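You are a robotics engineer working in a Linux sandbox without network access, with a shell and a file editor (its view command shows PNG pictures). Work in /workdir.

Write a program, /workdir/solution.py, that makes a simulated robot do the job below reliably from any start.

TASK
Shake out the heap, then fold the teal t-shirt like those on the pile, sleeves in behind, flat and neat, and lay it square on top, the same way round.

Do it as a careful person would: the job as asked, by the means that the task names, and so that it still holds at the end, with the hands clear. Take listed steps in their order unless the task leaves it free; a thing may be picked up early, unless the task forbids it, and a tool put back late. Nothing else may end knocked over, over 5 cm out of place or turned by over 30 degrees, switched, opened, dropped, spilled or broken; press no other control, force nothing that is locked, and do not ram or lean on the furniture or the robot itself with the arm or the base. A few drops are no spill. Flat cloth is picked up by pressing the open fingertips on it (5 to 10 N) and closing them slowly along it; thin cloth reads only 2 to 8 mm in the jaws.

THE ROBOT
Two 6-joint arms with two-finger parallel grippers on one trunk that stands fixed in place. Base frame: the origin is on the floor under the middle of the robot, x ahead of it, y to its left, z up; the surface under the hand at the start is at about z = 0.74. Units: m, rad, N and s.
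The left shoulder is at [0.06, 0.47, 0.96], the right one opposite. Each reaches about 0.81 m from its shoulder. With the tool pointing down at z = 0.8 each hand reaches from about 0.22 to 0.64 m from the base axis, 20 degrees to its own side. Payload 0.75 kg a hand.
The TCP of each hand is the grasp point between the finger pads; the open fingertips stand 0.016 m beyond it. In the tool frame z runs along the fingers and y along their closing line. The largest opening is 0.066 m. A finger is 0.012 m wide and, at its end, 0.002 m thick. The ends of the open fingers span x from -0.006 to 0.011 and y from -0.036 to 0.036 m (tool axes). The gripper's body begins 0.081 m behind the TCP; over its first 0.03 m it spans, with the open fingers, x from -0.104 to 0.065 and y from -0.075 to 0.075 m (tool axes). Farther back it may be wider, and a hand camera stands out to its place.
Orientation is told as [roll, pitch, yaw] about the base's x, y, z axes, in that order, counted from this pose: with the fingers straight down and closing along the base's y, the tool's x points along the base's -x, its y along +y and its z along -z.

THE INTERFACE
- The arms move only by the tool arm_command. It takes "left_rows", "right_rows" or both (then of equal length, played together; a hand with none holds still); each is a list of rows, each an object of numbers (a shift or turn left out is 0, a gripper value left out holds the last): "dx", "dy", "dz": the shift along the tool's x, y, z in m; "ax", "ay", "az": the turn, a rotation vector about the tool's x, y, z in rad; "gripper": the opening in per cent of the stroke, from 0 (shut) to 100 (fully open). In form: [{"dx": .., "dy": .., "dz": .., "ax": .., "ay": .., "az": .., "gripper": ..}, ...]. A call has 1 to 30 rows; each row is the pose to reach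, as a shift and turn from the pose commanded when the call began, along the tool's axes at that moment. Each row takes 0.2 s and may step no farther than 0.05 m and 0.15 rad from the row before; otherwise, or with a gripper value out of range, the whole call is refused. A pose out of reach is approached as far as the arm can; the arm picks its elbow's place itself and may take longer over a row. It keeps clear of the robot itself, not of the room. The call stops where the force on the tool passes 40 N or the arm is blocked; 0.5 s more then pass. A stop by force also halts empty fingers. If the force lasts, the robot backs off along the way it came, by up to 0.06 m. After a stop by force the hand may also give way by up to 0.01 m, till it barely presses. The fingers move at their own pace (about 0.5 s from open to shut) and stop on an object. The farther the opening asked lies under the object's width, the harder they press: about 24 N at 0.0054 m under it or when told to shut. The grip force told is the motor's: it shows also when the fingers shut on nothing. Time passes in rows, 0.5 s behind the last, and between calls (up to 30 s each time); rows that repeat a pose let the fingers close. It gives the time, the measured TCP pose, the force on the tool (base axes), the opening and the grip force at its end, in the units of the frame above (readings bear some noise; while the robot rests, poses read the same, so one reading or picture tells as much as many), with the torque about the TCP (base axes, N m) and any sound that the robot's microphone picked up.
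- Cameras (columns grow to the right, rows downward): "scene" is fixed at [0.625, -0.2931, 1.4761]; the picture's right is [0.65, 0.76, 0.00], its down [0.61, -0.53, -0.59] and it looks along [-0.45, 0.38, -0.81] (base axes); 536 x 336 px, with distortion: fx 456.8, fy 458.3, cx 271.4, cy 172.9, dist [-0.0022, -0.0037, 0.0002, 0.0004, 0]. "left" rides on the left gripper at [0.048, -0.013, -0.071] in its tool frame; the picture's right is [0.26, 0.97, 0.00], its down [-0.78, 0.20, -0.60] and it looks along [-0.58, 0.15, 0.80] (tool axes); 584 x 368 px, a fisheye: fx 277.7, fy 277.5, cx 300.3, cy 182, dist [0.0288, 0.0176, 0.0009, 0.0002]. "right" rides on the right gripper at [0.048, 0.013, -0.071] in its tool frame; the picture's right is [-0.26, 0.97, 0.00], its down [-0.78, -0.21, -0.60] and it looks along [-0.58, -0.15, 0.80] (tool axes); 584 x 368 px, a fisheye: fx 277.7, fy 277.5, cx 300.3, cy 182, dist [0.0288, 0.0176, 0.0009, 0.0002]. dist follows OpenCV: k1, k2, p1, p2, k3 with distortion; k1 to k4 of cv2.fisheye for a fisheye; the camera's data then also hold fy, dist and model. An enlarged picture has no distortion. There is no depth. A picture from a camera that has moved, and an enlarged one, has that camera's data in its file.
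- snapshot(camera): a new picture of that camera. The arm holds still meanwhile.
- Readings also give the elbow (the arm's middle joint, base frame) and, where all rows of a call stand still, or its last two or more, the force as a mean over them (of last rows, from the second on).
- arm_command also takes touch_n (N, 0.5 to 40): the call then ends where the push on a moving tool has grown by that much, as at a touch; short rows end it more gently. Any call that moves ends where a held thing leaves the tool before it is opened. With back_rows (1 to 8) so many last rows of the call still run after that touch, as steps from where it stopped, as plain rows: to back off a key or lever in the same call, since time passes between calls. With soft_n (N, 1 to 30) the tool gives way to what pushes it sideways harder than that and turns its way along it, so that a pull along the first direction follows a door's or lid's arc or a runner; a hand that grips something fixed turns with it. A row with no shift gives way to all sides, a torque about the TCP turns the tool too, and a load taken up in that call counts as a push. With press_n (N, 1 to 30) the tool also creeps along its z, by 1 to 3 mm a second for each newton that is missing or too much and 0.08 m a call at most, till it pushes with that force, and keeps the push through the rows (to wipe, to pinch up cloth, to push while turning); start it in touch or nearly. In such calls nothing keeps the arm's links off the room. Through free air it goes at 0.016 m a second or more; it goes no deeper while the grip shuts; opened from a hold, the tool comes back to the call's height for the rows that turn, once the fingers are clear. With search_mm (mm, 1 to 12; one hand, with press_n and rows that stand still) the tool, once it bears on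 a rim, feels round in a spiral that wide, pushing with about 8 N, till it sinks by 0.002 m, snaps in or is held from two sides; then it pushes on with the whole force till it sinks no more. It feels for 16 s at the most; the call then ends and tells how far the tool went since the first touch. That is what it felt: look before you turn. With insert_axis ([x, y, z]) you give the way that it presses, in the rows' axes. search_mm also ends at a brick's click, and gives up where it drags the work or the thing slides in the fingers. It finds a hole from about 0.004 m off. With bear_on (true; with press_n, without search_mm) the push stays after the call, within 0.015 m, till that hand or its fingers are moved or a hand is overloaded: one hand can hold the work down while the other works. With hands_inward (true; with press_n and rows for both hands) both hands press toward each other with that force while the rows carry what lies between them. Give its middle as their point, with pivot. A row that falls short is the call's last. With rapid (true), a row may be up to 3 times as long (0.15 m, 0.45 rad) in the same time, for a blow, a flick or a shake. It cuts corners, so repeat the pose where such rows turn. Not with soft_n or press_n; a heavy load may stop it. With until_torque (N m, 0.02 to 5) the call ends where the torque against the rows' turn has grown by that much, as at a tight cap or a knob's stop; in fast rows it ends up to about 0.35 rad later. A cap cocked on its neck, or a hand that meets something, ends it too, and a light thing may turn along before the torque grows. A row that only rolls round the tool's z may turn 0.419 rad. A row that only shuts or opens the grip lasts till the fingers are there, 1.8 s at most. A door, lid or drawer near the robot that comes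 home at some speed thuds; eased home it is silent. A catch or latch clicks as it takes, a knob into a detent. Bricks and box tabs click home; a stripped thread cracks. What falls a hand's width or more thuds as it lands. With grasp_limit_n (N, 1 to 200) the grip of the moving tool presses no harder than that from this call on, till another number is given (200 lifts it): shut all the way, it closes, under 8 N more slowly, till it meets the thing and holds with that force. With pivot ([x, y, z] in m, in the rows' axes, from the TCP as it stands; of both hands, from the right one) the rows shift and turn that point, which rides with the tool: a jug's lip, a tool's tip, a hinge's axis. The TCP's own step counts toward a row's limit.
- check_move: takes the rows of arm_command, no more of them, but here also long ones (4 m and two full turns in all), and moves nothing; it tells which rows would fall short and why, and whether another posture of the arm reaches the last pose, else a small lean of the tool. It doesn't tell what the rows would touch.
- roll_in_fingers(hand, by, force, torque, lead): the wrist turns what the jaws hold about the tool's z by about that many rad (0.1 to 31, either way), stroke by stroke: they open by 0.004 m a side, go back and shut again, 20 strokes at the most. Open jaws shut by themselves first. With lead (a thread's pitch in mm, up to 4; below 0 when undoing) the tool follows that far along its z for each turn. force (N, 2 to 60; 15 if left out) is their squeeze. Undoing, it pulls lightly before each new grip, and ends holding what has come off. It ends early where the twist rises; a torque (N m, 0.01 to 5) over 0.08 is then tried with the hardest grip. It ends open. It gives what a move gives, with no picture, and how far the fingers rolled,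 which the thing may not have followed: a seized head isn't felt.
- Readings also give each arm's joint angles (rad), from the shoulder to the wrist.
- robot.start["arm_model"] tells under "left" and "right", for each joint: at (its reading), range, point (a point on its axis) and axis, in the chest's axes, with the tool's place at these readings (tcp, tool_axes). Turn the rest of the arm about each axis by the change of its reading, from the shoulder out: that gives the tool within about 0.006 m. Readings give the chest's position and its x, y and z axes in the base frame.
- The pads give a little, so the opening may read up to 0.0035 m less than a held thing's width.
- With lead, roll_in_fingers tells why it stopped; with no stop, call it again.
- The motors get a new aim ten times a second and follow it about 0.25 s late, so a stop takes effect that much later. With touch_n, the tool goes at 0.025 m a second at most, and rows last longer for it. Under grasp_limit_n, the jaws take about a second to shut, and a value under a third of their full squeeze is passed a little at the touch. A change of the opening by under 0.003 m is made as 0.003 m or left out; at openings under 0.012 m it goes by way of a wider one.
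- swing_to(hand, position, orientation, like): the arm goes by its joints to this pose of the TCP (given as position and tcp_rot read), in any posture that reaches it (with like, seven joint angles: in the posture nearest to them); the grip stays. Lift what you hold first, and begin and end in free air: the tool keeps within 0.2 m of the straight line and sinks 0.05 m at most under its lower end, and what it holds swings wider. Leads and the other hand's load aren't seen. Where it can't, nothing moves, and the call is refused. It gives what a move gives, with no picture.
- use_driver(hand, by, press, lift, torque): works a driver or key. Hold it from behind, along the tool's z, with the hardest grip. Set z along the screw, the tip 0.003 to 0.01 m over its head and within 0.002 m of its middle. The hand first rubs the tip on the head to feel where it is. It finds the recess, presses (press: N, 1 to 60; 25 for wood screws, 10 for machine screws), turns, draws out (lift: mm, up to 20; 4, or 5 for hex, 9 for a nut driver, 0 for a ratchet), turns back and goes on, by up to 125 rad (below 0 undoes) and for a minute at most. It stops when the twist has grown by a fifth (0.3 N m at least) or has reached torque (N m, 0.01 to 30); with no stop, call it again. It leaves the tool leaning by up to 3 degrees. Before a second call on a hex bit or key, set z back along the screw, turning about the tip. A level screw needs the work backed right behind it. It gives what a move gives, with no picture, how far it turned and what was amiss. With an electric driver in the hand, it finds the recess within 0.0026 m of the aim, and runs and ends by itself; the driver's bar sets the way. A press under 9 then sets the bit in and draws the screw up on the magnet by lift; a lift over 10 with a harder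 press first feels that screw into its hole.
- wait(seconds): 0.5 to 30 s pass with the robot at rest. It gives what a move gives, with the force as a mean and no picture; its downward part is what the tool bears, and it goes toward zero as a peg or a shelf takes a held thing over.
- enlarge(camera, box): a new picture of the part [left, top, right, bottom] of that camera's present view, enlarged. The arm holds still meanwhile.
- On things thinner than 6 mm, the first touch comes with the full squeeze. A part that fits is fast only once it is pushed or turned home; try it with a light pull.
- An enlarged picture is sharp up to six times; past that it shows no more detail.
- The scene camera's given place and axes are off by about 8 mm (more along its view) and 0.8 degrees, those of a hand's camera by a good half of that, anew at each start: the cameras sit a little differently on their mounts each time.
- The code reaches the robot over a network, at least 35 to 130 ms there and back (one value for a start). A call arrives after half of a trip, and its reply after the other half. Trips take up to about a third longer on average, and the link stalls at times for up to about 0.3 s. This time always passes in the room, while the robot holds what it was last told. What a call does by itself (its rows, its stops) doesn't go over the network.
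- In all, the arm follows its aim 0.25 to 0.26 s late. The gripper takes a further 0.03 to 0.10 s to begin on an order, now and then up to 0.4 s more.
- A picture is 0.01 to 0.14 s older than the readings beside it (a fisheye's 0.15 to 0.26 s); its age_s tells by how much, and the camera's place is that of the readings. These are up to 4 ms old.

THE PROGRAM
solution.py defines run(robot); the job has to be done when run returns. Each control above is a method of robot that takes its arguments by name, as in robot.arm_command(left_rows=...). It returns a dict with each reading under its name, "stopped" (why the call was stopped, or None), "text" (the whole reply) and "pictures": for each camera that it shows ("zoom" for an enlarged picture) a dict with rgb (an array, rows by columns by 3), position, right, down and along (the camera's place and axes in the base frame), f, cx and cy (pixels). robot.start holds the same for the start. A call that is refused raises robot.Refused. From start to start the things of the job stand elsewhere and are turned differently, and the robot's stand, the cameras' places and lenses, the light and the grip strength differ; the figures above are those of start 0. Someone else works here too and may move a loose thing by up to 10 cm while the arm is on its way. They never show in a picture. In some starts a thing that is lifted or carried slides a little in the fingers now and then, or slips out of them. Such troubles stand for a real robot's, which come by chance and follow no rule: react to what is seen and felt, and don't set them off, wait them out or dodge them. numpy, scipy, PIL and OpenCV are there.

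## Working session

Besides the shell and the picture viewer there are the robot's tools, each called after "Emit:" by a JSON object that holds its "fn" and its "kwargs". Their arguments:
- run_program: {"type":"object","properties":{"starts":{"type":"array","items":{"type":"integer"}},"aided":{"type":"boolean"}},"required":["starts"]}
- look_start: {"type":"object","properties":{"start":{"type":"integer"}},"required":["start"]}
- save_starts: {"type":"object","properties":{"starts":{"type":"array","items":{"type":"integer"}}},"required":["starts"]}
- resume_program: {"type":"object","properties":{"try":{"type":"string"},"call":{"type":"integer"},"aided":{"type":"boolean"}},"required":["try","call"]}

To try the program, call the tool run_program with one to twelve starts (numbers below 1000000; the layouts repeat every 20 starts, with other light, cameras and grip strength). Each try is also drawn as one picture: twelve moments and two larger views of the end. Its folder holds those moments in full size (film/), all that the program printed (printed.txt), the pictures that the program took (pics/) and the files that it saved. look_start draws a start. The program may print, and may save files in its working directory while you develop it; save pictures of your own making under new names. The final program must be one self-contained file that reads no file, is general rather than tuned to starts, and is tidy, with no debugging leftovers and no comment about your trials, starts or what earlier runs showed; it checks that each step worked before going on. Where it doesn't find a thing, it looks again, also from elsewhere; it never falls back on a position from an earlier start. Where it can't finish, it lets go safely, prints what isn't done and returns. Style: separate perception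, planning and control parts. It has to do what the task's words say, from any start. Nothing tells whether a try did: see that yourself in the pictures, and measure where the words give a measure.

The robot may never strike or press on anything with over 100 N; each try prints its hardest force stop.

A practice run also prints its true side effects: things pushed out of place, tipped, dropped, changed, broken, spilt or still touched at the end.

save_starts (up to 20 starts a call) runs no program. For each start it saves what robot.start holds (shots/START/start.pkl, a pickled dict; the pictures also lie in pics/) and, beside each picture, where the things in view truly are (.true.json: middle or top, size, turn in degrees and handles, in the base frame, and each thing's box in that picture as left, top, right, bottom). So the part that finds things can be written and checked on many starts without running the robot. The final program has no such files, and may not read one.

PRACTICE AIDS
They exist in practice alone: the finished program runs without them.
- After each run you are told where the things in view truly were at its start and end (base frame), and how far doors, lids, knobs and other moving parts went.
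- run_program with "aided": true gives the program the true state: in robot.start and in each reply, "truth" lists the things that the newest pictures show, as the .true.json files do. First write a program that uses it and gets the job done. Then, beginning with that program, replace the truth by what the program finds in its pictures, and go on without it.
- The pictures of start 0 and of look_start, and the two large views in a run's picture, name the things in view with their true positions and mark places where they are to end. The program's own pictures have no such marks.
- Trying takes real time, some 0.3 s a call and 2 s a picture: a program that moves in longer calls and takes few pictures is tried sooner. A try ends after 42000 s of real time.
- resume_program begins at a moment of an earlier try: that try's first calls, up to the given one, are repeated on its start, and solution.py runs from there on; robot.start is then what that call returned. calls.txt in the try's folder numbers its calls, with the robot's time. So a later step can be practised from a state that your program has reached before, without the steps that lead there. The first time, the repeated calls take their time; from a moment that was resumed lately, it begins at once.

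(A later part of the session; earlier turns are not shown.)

```bash
cd /workdir && wc -l src/*.py && cat src/50_job.py
```

```text
  153 src/10_kin.py
  224 src/15_vision.py
  401 src/20_shirt.py
  470 src/30_plan.py
  197 src/40_control.py
  290 src/45_hands.py
  195 src/50_job.py
 1930 total


# ======================================================================================
# The job
# ======================================================================================

class Job:
    SLACKS = (0.0, 0.002, 0.004, 0.006)  # how much less exacting each attempt is

    def __init__(self, robot):
        self.body = Body(robot)
        self.eyes, self.hands = Eyes(self.body), Hands(self.body)
        self.home = None  # the pile as it lay before it was slid nearer
        self.carried = False  # whether the shirt may lie on the pile
        self.forget()

    def forget(self):
        self.held = []  # where the hands last let the shirt go
        self.hangs = 0  # how often in a row it hung from one hand
        self.lays = []  # the holds of the two-handed lays tried since then
        self.last = None  # the lay that left the shirt as it lies
        self.pulls = 0  # how often its sleeves were drawn out since that lay

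    def hang(self, cloth):
        points, hangs = plan_hang(cloth, self.held, self.eyes.pile), self.hangs
        self.forget()
        if not points:
            raise Trouble("the shirt is out of reach")
        self.hands.take_tip(points, cloth.centre)
        self.held, self.hangs = [self.hands.hang_out()], hangs + 1

    def lay(self, lay, cloth):
        self.lays.append(lay.hold)
        self.hands.take(lay, cloth.centre)
        self.held, self.hangs, self.last, self.pulls = [], 0, None, 0
        self.hands.lay_out(lay)
        self.held, self.last = lay.left_at(), lay

    def open_further(self, shirt):
        """One more lay or shake, as the way the shirt lies allows."""
        lay = None
        if (self.hangs or self.lays) and len(self.lays) < 12:
            lay = plan_lay(shirt, self.eyes.pile, self.last)
            if lay is None and self.hangs >= 2 and len(self.held) == 1:
                lay = plan_diagonal(shirt.cloth, self.held[0], self.eyes.pile)
        if lay and all(lay.grips.values()):
            self.lay(lay, shirt.cloth)
        else:
            self.hang(shirt.cloth)

    def draw_out_sleeves(self, shirt, sides):
        """Frees the sleeves that lie tucked under, then draws both cuffs apart."""
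        self.pulls += 1
        cloth = shirt.cloth
        for side in sides:
            self.hands.roll(plan_trail(cloth, follow_side(cloth, shirt.flat, side), side, self.eyes.pile), cloth.centre)
            cloth = self.eyes.look(0.006)[1]
        self.hands.pull([plan_pull(cloth, shirt.flat, side, self.eyes.pile) for side in SIDES], cloth.centre)

    def lies_smooth(self, shirt):
        if not (self.last and self.last.hold == "hem"):
            return False
        return shirt.is_smooth(0.85 if self.lays.count("hem") < 3 and not self.pulls else 0.7, 0.5 if self.pulls else 0.7)

    def spread(self):
        """Shakes the shirt out and lays it face down, collar to the robot, sleeves out; gives the look at it."""
        for _ in range(40):
            shirt = Shirt(*self.eyes.look(), self.last and self.last.collar)
            tucked = [side for side in SIDES if shirt.sleeve_out(side) < (0.8 if self.pulls < 2 else 0.6)]
            try:
                if not self.lies_smooth(shirt) or (tucked and self.pulls >= 3):
                    self.open_further(shirt)
                elif tucked:
                    self.draw_out_sleeves(shirt, tucked)
                else:
                    return shirt
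            except Trouble:
                self.hands.let_go()
        raise Trouble("the shirt does not lie flat")

    def fold_sides(self, shirt):
        """Folds the flanks and then the sleeves onto the back; gives the strip that this leaves."""
        cloth, frame = shirt.cloth, shirt.flat
        for side in SIDES:
            self.hands.roll(plan_flank(cloth, frame, side, self.eyes.pile), cloth.centre)
        for side in SIDES:
            cloth = self.eyes.look(0.008)[1]
            if side == SIDES[0]:
                frame = follow_collar(cloth, frame)
            self.hands.roll(plan_sleeve(cloth, frame, side, self.eyes.pile), cloth.centre)
        cloth = self.eyes.look(0.008)[1]
        return cloth, Strip(cloth, frame)

    def fold_in_half(self, cloth, strip):
        self.hands.halve(Halving(cloth, strip), cloth.centre)
        return self.eyes.look_at_packet(-strip.axes[0])

    def push(self, push):
        self.hands.push(push)
        self.eyes.pile = push.moved

    def bring_pile_in_reach(self, packet):
        for _ in range(6):
            push = plan_push(packet, self.eyes.pile)
            if push is None:
                return packet
            self.home = self.home or self.eyes.pile
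            self.push(push)
            packet = self.eyes.look_at_packet(packet.axes[0])
        raise Trouble("the pile is out of reach")

    def put_pile_back(self):
        """Slides the pile, with what lies on it, to where it was found; gives the last look at its top."""
        top = self.eyes.look_at_pile()
        for _ in range(4):
            pile, before = self.eyes.pile, top
            push = self.home and plan_push_back(pile, self.home.origin)
            if push is None:
                break
            self.push(push)
            top = self.eyes.look_at_pile()
            seen = pile.placed(top.world(before.local(pile.origin)), top.angle - before.angle)
            if np.linalg.norm(seen.origin - push.moved.origin) < 0.04:
                self.eyes.pile = seen
        if self.home and np.linalg.norm(self.eyes.pile.origin - self.home.origin) < 0.04:
            self.home = None
        return top

    def clamp(self, packet):
        for back in (0.062, 0.075, 0.085):
            carry = Carry(packet, self.eyes.pile, back)
            if self.hands.clamp(carry):
                return carry
            self.hands.unclamp()
            packet = self.eyes.look_at_packet(packet.axes[0])
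        raise Trouble("the folded shirt could not be taken up")

    def stack(self, packet):
        """Lays the folded shirt on the pile; gives the look at it there."""
        carry = self.clamp(self.bring_pile_in_reach(packet))
        self.carried = True
        self.hands.carry(carry)
        self.hands.pat(plan_pats(self.eyes.pile))
        return self.put_pile_back()

    def unstack(self):
        """Takes the shirt off the pile if it got there."""
        for _ in range(3):
            self.carried = self.carried and not self.eyes.sees_shirt_on_table()
            if not self.carried:
                return
            self.hands.take_off(self.eyes.look_at_pile())
        raise Trouble("the shirt could not be taken off the pile")

    def attempt(self, slack, last):
        """Folds the shirt and, if it is neat or this is the last attempt, stacks it; gives what is amiss."""
        self.unstack()
        self.forget()
        packet = self.fold_in_half(*self.fold_sides(self.spread()))
        faults = packet.faults(self.eyes.pile, slack)
        if faults and not last:
            return faults
        return self.stack(packet).faults(self.eyes.pile, slack + 0.005, stacked=True)

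    def recover(self):
        self.hands.let_go()
        if self.home:
            self.put_pile_back()

    def do(self):
        """Does the job, from the start again where it turns out badly; gives what is amiss in the end."""
        if not (self.eyes.calibrate() or self.eyes.calibrate()):
            raise Trouble("the cameras could not be calibrated")
        for slack in self.SLACKS:
            try:
                faults = self.attempt(slack, slack == self.SLACKS[-1])
            except Trouble as trouble:
                faults = [str(trouble)]
                self.recover()
            if not faults:
                break
        return faults + ["the pile is not back in its place"] * bool(self.home)


def run(robot):
    job = Job(robot)
    try:
        faults = job.do()
    except Trouble as trouble:
        job.hands.let_go()
        faults = [str(trouble)]
    if faults:
        print(f"Not done: folding the shirt neatly onto the pile ({'; '.join(faults)}).")
    else:
        print("The shirt lies folded on the pile.")
```

```bash
cd /workdir && cat src/30_plan.py
```

```text
# ======================================================================================
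# Planning
# ======================================================================================

TABLE_EDGE = 0.235  # no hand works nearer to the robot than this
HANGS = {"ends": 0.29, "shoulders": 0.375, "hem": 0.415}  # how far the shirt hangs from each hold
SPANS = {"ends": 0.53, "shoulders": 0.262, "hem": 0.285}  # how far apart the hands may hold it
OUTER = {"left": 1, "right": -1}  # each hand's own side, as the robot faces


def parked(hand):
    return np.array([0.3, 0.45 * OUTER[hand], 1.12]), tool_axes(0.0)


def distance_from_shoulder(hand, point):
    return float(np.linalg.norm(np.asarray(point)[:2] - LINKAGE[hand].shoulder[:2]))


def outward(hand, point):
    return heading(np.asarray(point)[:2] - LINKAGE[hand].shoulder[:2])


def pinch_pose(hand, point, yaw, height=0.0):
    """(yaw, axes) that reach the point with both fingertips level, as near to yaw as can be, or None."""
    tip, leans = above(point, height), np.arange(0.0, 0.76, 0.05)
    choices = [(abs(turn) + 0.6 * abs(lean), yaw + turn, lean)
               for turn in np.arange(-1.5, 1.51, 0.15) for lean in np.append(leans, -leans[1:14])]
    for _, turned, lean in sorted(choices):
        axes = tool_axes(turned, lean)
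        wrist = tip - axes[:, 2] * Linkage.HAND
        if wrist[0] > TABLE_EDGE and LINKAGE[hand].reaches(tip - 0.008 * UP, axes):
            return turned, axes
    return None


def grip_for_turn(hand, start, end, turn):
    """The pinch at start that can be turned and set down at end with the least twist and strain."""
    def cost(grip):
        last = pinch_pose(hand, end, grip[0] + turn) or (outward(hand, end), TOOL_DOWN)
        wrists = np.array([grip[0] - outward(hand, start), last[0] - outward(hand, end)])
        leans = np.arccos(np.clip([-grip[1][2, 2], -last[1][2, 2]], -1, 1))
        return abs(last[0] - grip[0] - turn) + 0.3 * leans.sum() + 0.12 * wrists @ wrists

    grips = (pinch_pose(hand, start, outward(hand, start) + yaw) for yaw in np.arange(-1.8, 1.9, 0.3))
    return min(filter(None, grips), key=cost, default=None)


def can_pinch(hand, point, pile):
    return (point[0] > TABLE_EDGE + 0.008 and distance_from_shoulder(hand, point) < 0.716
            and pile.clearance(point) > 0.024)


def pinchable_near(hand, point, cloth, pile, within):
    """The spot of cloth nearest to the point that the hand can pinch, or None."""
    spots = cloth.grid.xy[cloth.depth > 0.008][::3]
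    spots = np.vstack([point, spots[np.linalg.norm(spots - point, axis=1) < within]])
    return next((spot for spot in spots[np.argsort(np.linalg.norm(spots - point, axis=1))]
                 if can_pinch(hand, spot, pile)), None)


def free_lane(pile):
    """How far to the left the table is free of the pile."""
    return float(np.clip(pile.corners()[:, 1].min() - 0.035, 0.05, 0.15))


def choose_site(pile):
    """Where to spread the shirt, collar to the robot: in reach, clear of the pile, turned like it."""
    left_edge = resample(np.array([[-0.06, -0.18], [-0.113, -0.234], [-0.19, -0.19], [-0.2, -0.16], [-0.43, -0.15]]), 0.01)

    def cost(site):
        reach = max(distance_from_shoulder(hand, site.world([-0.385, -0.05 * OUTER[hand]])) for hand in HANDS)
        room = pile.clearance(site.world(left_edge)).min()
        turn = wrap(site.angle - np.pi)
        return (30 * max(0, reach - 0.715) + 10 * max(0, 0.028 - room) + reach
                + 0.2 * abs(turn - 0.4 * pile.angle) + 0.5 * turn ** 2)

    return min((Frame((TABLE_EDGE + 0.05 * abs(turn), y), np.pi + turn) for y in np.arange(-0.2, 0.05, 0.005)
                for turn in np.arange(-0.3, 0.31, 0.02)), key=cost)


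def facing(points):
    """The heading of one who holds the two points, the left one in the left hand."""
    return wrap(heading(points["left"] - points["right"]) - np.pi / 2)


def line_points(centre, angle, span):
    return {hand: np.asarray(centre) + OUTER[hand] * span / 2 * normal(direction(angle)) for hand in HANDS}


class Lay:
    """A two-handed lay: where to take the shirt, and where the line between the hands comes down.

    The hands end facing angle; they come down forward (lead 1) or backward (lead -1), the shirt trailing.
    """

    def __init__(self, hold, points, centre, angle, lead):
        self.hold, self.points, self.centre, self.angle, self.lead = hold, points, np.array(centre), angle, lead
        self.first_angle = facing(points)
        self.collar = None if hold == "ends" else angle + (0 if (hold, lead) == ("shoulders", 1) else np.pi)
        self.span = float(np.linalg.norm(points["left"] - points["right"]))
        ends = line_points(centre, angle, self.span)
        self.grips = {hand: grip_for_turn(hand, points[hand], ends[hand], angle - self.first_angle) for hand in HANDS}

    def poses(self, centre, angle, height):
        return {hand: (above(point, height), tool_axes(self.grips[hand][0] + angle - self.first_angle))
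                for hand, point in line_points(centre, angle, self.span).items()}

    def lift(self):
        """Waypoints from the table to where the shirt hangs free."""
        start = np.mean(list(self.points.values()), 0)
        hang = np.array([0.43, np.clip(self.centre[1], -0.2, -0.06)])
        angle = float(np.clip(self.angle, -0.6, 0.6))
        top = max(HANGS[self.hold], 0.36) + 0.09
        return [self.poses(start + share * (hang - start), self.first_angle + share * (angle - self.first_angle), height)
                for share, height in ((0.05, 0.06), (0.55, 0.62 * top), (1.0, top))]

    def descent(self):
        """Waypoints that set the free end on the table and roll the shirt out from there."""
        way, hang = self.lead * direction(self.angle), HANGS[self.hold]
        run = next((run for run in np.arange(hang - 0.035, 0.15, -0.01) if all(
            distance_from_shoulder(hand, point) < 0.735
            for hand, point in line_points(self.centre - way * run, self.angle, self.span).items())), 0.15)
        return [self.poses(self.centre - way * back, self.angle, height) for back, height in (
            (run, hang + 0.035), (run, hang - 0.012), (run - 0.06, hang - 0.085), (0.015, 0.03))]

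    def landing(self):
        """Where and how each hand sets its grip down."""
        ends = {}
        for hand, point in line_points(self.centre, self.angle, self.span).items():
            yaw = self.grips[hand][0] + self.angle - self.first_angle
            ends[hand] = point, (pinch_pose(hand, point, yaw) or (yaw, tool_axes(yaw)))[1]
        return ends

    def left_at(self):
        """Where the grips come to lie, left and right of the way that the hands came down."""
        return [line_points(self.centre, self.angle, self.span)[hand] for hand in HANDS[::self.lead]]


def share_out(places, left_side, cloth, pile):
    """Gives each hand one of two places (left and right of the shirt's heading), or None if it can't be."""
    points = {hand: pinchable_near(hand, places[SIDES.index(left_side * OUTER[hand])], cloth, pile, 0.025)
              for hand in HANDS}
    if any(point is None for point in points.values()) or abs(facing(points)) > 1.9:
        return None
    return points


def plan_lay(shirt, pile, last):
    """The lay after the last one that brings the shirt nearer to lying face down at the site, or None."""
    site, cloth, held = choose_site(pile), shirt.cloth, last and last.hold
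    angle = wrap(site.angle - np.pi)
    proper = 1 if shirt.face_up else -1  # the side that the left hand holds to lay it out as wanted
    if shirt.hem_is_straight() if held == "hem" else shirt.shows_hem:
        points = share_out(shirt.flat.hem, proper, cloth, pile)
        if points and abs(facing(points)) < 1.2:
            return Lay("hem", points, site.world([-0.415, 0]), angle, 1)
    if not (shirt.lies_flat or (shirt.shows_yoke and held != "shoulders")):
        shares = (share_out(shirt.hem_corners, side, cloth, pile) for side in SIDES if held == "ends" and shirt.hem_corners)
        points = min(filter(None, shares), key=lambda points: abs(facing(points)), default=None)
        return points and Lay("hem", points, site.world([-0.415, 0]), angle, 1)
    if shirt.shows_yoke:
        shoulders = shirt.yoke.shoulders
    else:
        shoulders = [cloth.edge_grip(point) for point in last.left_at()] if held == "shoulders" else shirt.flat.shoulders
    forward, backward = (site.world([-0.4, 0]), angle, 1), (site.world([-0.05, 0]), angle, -1)
    if points := share_out(shoulders, proper, cloth, pile):
        return Lay("shoulders", points, *(forward if shirt.face_up else backward))
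    if points := share_out(shoulders, -proper, cloth, pile):
        if facing(points) < -1.1:
            return Lay("shoulders", points, *(backward if shirt.face_up else forward))
        return Lay("shoulders", points, (0.4, min(free_lane(pile) - 0.05, 0.04)), 1.5, 1)  # to change hands there
    return None


def plan_diagonal(cloth, head, pile):
    """The lay by both ends of a shirt that was drawn out long from its head, or None if it is too short."""
    tail = cloth.farthest_from(head)
    head = cloth.farthest_from(tail)
    points = {hand: pinchable_near(hand, cloth.edge_grip(end), cloth, pile, 0.025)
              for hand, end in zip(HANDS, (tail, head))}
    if np.linalg.norm(tail - head) < 0.38 or any(point is None for point in points.values()):
        return None
    return Lay("ends", points, (0.55, free_lane(pile) - 0.24), 0.0, 1)


def plan_hang(cloth, held, pile):
    """Up to three tips to hang the shirt from, the best first: sharp ones, away from where it was held."""
    tips = list(cloth.tips())
    if len(held) == 1:
        far = np.linalg.norm(cloth.farthest_from(held[0]) - held[0])
        tips.sort(key=lambda tip: np.linalg.norm(tip - held[0]) < far - 0.03)
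    tips.sort(key=lambda tip: any(np.linalg.norm(tip - point) < 0.08 for point in held))
    return [point for point in map(cloth.edge_grip, tips) if can_pinch("right", point, pile)][:3]


class Stroke:
    """One hand pinches the cloth, leads it through (point, height) waypoints and combs it as it lets go."""

    def __init__(self, hand, start, frame, waypoints, comb=0.0):
        self.hand, self.start, self.waypoints, self.comb = hand, start, waypoints, comb
        self.end, self.last = waypoints[-1]
        first = pinch_pose(hand, start, wrap(frame.angle, np.pi))
        final = first and pinch_pose(hand, self.end, first[0], self.last + 0.01)
        if final is None:
            raise Trouble("a side of the shirt is out of reach")
        self.axes = first[1], final[1]

    def over(self):
        turn, length = rot_vector(self.axes[0].T @ self.axes[1]), np.linalg.norm(self.end - self.start) + 1e-6
        return [(above(point, height), self.axes[0] @ rot_about(turn * min(1, np.linalg.norm(point - self.start) / length)))
                for point, height in self.waypoints]

    def off(self):
        way = unit(self.end - self.start)
        return [(above(self.end + way * run, height), self.axes[1]) for run, height in (
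            (0.003, self.last - 0.002), (self.comb + 0.005, self.last - 0.003), (self.comb + 0.01, 0.08))]


def low_arc(start, end, top, last):
    """Waypoints that roll an edge over, low above the cloth."""
    length = np.linalg.norm(end - start)
    return [(start + unit(end - start) * run, height) for run, height in (
        (0.007, 0.02), (min(0.03, 0.25 * length), 0.8 * top), (min(0.065, 0.5 * length), top),
        (length - min(0.035, 0.25 * length), 0.85 * top), (length - 0.005, last))]


def hand_for(side):
    """The hand for a side of the shirt whose collar points to the robot."""
    return "right" if side == 1 else "left"


VARIANT = {"pinch": {1: -0.375, -1: -0.35}, "flank": -0.012, "sleeve": {1: (0.033, -0.02), -1: (0.05, -0.001)}, "end": 0.324}


def side_grip(cloth, side, point, pile):
    spot = pinchable_near(hand_for(side), point, cloth, pile, 0.03)
    if spot is None:
        raise Trouble("a side of the shirt is out of reach")
    return spot


def cuff_corner(cloth, frame, side):
    """The outermost corner of a sleeve."""
    local = frame.local(cloth.outline)
    return cloth.outline[np.argmax(np.where(np.abs(local[:, 0] + 0.11) < 0.065, local @ [0.36, side], -1))]


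def plan_trail(cloth, frame, side, pile):
    """Lifts a shoulder till its sleeve hangs free and brings it down inward: the sleeve trails out straight."""
    start = side_grip(cloth, side, cloth.edge_grip(frame.world([-0.05, 0.145 * side]), 0.01), pile)
    path = [(-0.065, 0.133, 0.03), (-0.09, 0.133, 0.1), (-0.078, 0.087, 0.055), (-0.065, 0.055, 0.025)]
    return Stroke(hand_for(side), start, frame,
                  [(frame.world([ahead, left * side]), height) for ahead, left, height in path])


def plan_pull(cloth, frame, side, pile):
    """Draws a trailed sleeve out to its place by the cuff."""
    start = side_grip(cloth, side, cloth.edge_grip(cuff_corner(cloth, frame, side), 0.008), pile)
    end = frame.world([-0.105, 0.217 * side])
    return Stroke(hand_for(side), start, frame, [(start + share * (end - start), height) for share, height in (
        (0.1, 0.02), (0.4, 0.025), (0.8, 0.018), (1.0, 0.012))])


def plan_flank(cloth, frame, side, pile):
    """Rolls the lower flank of one side onto the back, as near to the hem as the hand reaches."""
    for ahead in np.arange(VARIANT["pinch"][side], -0.28, 0.005):
        edges = cloth.edges(frame, ahead - 0.005, ahead + 0.005)
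        middle, left = (edges[1] + edges[-1]) / 2, edges[side] - 0.008 * side
        start, end = frame.world([ahead, left]), frame.world([ahead, 2 * middle + side * (pile.width + VARIANT["flank"]) - left])
        if distance_from_shoulder(hand_for(side), end) < 0.73:
            with contextlib.suppress(Trouble):
                return Stroke(hand_for(side), start, frame, low_arc(start, end, 0.04, 0.015), 0.006)
    raise Trouble("a side of the shirt is out of reach")


def plan_sleeve(cloth, frame, side, pile):
    """Rolls the shoulder and sleeve of one side onto the back."""
    start = side_grip(cloth, side, cloth.edge_grip(cuff_corner(cloth, frame, side), 0.011), pile)
    ahead, left = frame.local(start)
    onward, wider = VARIANT["sleeve"][side]
    end = frame.world([ahead + onward, side * (pile.width + wider) - left])
    return Stroke(hand_for(side), start, frame, low_arc(start, end, 0.06, 0.025), 0.022)


class Strip(Frame):
    """The shirt with both sides folded in: its middle line, from the collar, and its widths."""

    PLACES = {"shoulders": (-0.06, -0.11), "middle": (-0.19, -0.25), "hem": (-0.35, -0.4)}

    def __init__(self, cloth, flat):
        self.edges = {name: cloth.edges(flat, *place) for name, place in self.PLACES.items()}
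        self.widths = {name: edges[1] - edges[-1] for name, edges in self.edges.items()}
        slope, offset = np.polyfit([np.mean(place) for place in self.PLACES.values()],
                                   [(edges[1] + edges[-1]) / 2 for edges in self.edges.values()], 1)
        ahead = flat.local(cloth.outline)[:, 0]
        super().__init__(flat.world([ahead.max(), offset]), flat.angle + np.arctan(slope))
        self.length = float(np.ptp(ahead))


class Halving:
    """Both hands lift the shoulders and lay them over on the hem."""

    def __init__(self, cloth, strip):
        self.strip = strip
        edges, turn = cloth.edges(strip, -0.06, -0.04), wrap(strip.angle - np.pi)
        self.half = {hand: abs(edges[-OUTER[hand]]) - 0.014 for hand in HANDS}
        # The wrists lean away from each other, and from the robot's own body.
        self.axes = {hand: tool_axes(-OUTER[hand] * (np.pi / 2 + max(0.2, -OUTER[hand] * turn)), 0.5) for hand in HANDS}

    def poses(self, keys, spread=0.007):
        return {hand: [(above(self.strip.world([-back, -OUTER[hand] * (self.half[hand] + spread)]), height),
                        self.axes[hand]) for back, height in keys] for hand in HANDS}

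    def approach(self):
        return self.poses([(0.08, 0.14)], 0.04)

    def grips(self):
        return {hand: (path[0][0][:2], path[0][1]) for hand, path in self.poses([(0.042, 0.0)], 0.0).items()}

    def up(self):
        return self.poses([(0.048, 0.03), (0.05, 0.1), (0.055, 0.2)])

    def over(self):
        end = VARIANT["end"]
        return self.poses([(0.135, 0.19), (end - 0.09, 0.12), (end - 0.026, 0.055), (end, 0.035)])

    def off(self):
        end = VARIANT["end"]
        return self.poses([(end + 0.003, 0.032), (end + 0.025, 0.03), (end + 0.03, 0.09)])

    def away(self):
        return self.poses([(0.27, 0.2)], 0.1)


def clamp_axes(hand, toward, tilt):
    """Fingers toward a heading, tilted from the vertical, one jaw over the other."""
    return rot_z(toward) @ rot_y(-tilt) @ rot_z(OUTER[hand] * np.pi / 2) @ TOOL_DOWN


class Carry:
    """Both hands clamp the shoulders with the hem under them, let the fold hang and lay it on the pile."""

    OPENING, DEPTH = 0.055, 0.038
    TILT = {"left": 0.55, "right": 0.78}

    def __init__(self, packet, pile, back=0.062):
        self.packet, self.pile, self.top = packet, pile, pile.height + 0.01
        ahead, self.hang = packet.length / 2 - back, packet.length - back
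        edges = packet.cloth.edges(packet, ahead - 0.03, ahead)
        self.held = {hand: np.array([ahead, edges[OUTER[hand]] - OUTER[hand] * self.DEPTH]) for hand in HANDS}
        self.toward = {"left": min(-1.3, -1.15 - pile.angle), "right": float(np.clip(1.2 - pile.angle, 0.85, 1.3))}

    def jaws(self, hand, short, height, opening):
        """The pose with the lower fingertip so far short of where it is to hold, and so high."""
        toward, tilt = self.toward[hand], self.TILT[hand]
        middle = self.held[hand] + direction(toward) * (opening / 2 * np.cos(tilt) - short)
        return (above(self.packet.world(middle), height + opening / 2 * np.sin(tilt)),
                clamp_axes(hand, self.packet.angle + toward, tilt))

    def closing(self, hand, height, widths):
        """Poses in which the lower finger goes on under the cloth while the upper one comes straight down."""
        return [self.jaws(hand, min(0.018, max(width - 0.006, 0) * np.cos(self.TILT[hand])), height, max(width, 0.008))
                for width in widths]

    def pose(self, hand, frame, back, height, roll):
        """The pose for the shirt lying in the frame, drawn back and up, the jaws rolled to keep the collar up."""
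        tip = above(frame.world(self.held[hand] + [-back, 0.003 * OUTER[hand]]), height)
        return tip, clamp_axes(hand, frame.angle + self.toward[hand], 0.8) @ rot_z(OUTER[hand] * roll)

    def lift(self):
        return {hand: [self.pose(hand, self.packet, *key) for key in (
            (0.004, 0.03, 0.1), (0.04, 0.1, 0.3), (0.09, self.top + self.hang + 0.02, 0.4))] for hand in HANDS}

    def above_pile(self, keys):
        target = Frame(self.pile.world([-0.003, 0]), self.pile.angle)
        return {hand: [self.pose(hand, target, back, self.top + rise, roll) for back, rise, roll in keys] for hand in HANDS}

    def across(self):
        return self.above_pile([(self.hang - 0.025, self.hang + 0.02, 0.4)])

    def descent(self):
        return self.above_pile([(self.hang - 0.025, self.hang - 0.02, 0.4), (0.085, 0.105, 0.4), (0.035, 0.058, 0.35),
                                (0.004, 0.03, 0.275), (0.0, 0.016, 0.1)])

    def in_reach(self):
        """Whether the right hand can go all the way with its wrist still bent."""
        linkage = LINKAGE["right"]
        poses = [(tip, linkage.lean_to_reach(tip, axes)) for tip, axes in self.descent()["right"][::2]]
        return all(linkage.reaches(*pose) and linkage.inverse(*pose)[4] > 0.25 for pose in poses)


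def withdrawal(tip, axes):
    """Waypoints that draw the opening jaws out from the side of a folded shirt."""
    back = -unit(axes[:, 2] * [1, 1, 0])
    return [(tip + back * run + UP * rise, axes) for run, rise in ((0, 0.002), (0.002, 0.003), (0.04, 0.012), (0.08, 0.07))]


def plan_pats(pile):
    """For each pat of the left hand on the shirt on the pile, the pose over it and the one that presses."""
    axes, pats = tool_axes(pile.angle), []
    for row, ahead in enumerate(np.linspace(0.032, -0.068, 4)):
        for left in (0.052, 0.0, -0.052)[::(-1) ** row]:
            point = pile.world([ahead, left])
            pats.append([(above(point, pile.height + rise), axes) for rise in (0.062, 0.014 - 9 * LINKAGE["left"].give(point))])
    return pats


class Push:
    """The open fingertips of one hand slide the pile square to one of its sides, by its lowest shirt."""

    HEIGHT = 0.007

    def __init__(self, pile, shift, loaded, margin=0.0):
        self.shift, way = shift @ pile.axes, unit(shift @ pile.axes)
        contact = pile.origin - way * (np.abs(unit(shift)) @ [pile.length, pile.width] / 2 + 0.016)
        self.start, self.end = contact - 0.02 * way, contact + self.shift
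        self.moved = pile.placed(pile.origin + self.shift)
        leans = (0.45, 0.3, 0.15, 0.0) if loaded else (0.1, 0.0, -0.2)  # away from a shirt on the pile
        choices = [(hand, tool_axes(heading(way) + turn, lean * np.cos(turn)))
                   for lean in leans for hand in HANDS for turn in (0, np.pi)]
        self.hand, self.axes = next((choice for choice in choices if self.can_stand(*choice, margin)), (None, None))

    def can_stand(self, hand, axes, margin):
        linkage, tips = LINKAGE[hand], [above(point, 0.0) for point in (self.start, self.end)]
        return all(linkage.reaches(tip, axes) and abs(linkage.inverse(tip, axes)[5]) < 2.3
                   and (tip - axes[:, 2] * Linkage.HAND)[0] > TABLE_EDGE - 0.01 + margin for tip in tips)

    def pose(self, share, height):
        return above(self.start + share * (self.end - self.start), height), self.axes


def pushes_for(pile, shift, loaded, margin=0.0):
    """The pushes along and across that shift the pile; one that no hand can make has no hand."""
    pushes = []
    for part in np.diag(shift) if loaded else np.diag(shift)[::-1]:
        if np.linalg.norm(part) > 0.012:
            pushes.append(Push(pile, part, loaded, margin))
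            pile = pushes[-1].moved if pushes[-1].hand else pile
    return pushes


def plan_push(packet, pile):
    """The next of the least pushes that bring the pile in reach of both hands and that can be undone.

    None if the pile is in reach.
    """
    def shifted(shift):
        return pile.placed(pile.world(shift))

    if Carry(packet, pile).in_reach():
        return None
    runs = np.append(0, np.arange(0.015, 0.13, 0.005))
    shifts = sorted((-np.array(pair) for pair in itertools.product(runs, runs) if any(pair)),
                    key=lambda shift: 0.03 * np.count_nonzero(shift) - shift.sum())
    for room, spare, margin in ((0.045, 0.006, 0.025), (0.03, 0.0, 0.01)):
        for shift in shifts:
            if (shifted(shift).clearance(packet.cloth.outline).min() > room
                    and Carry(packet, shifted(shift - spare * unit(shift))).in_reach()):
                pushes = pushes_for(pile, shift, False) + pushes_for(shifted(shift), -shift, True, margin)
                if all(push.hand for push in pushes):
                    return pushes[0]
    raise Trouble("the pile is out of reach")


def plan_push_back(pile, home):
    """The next push that brings the pile back to its place, or None."""
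    shift = pile.local(home)
    return next((push for push in pushes_for(pile, shift * (np.abs(shift) > 0.02), True) if push.hand), None)
```

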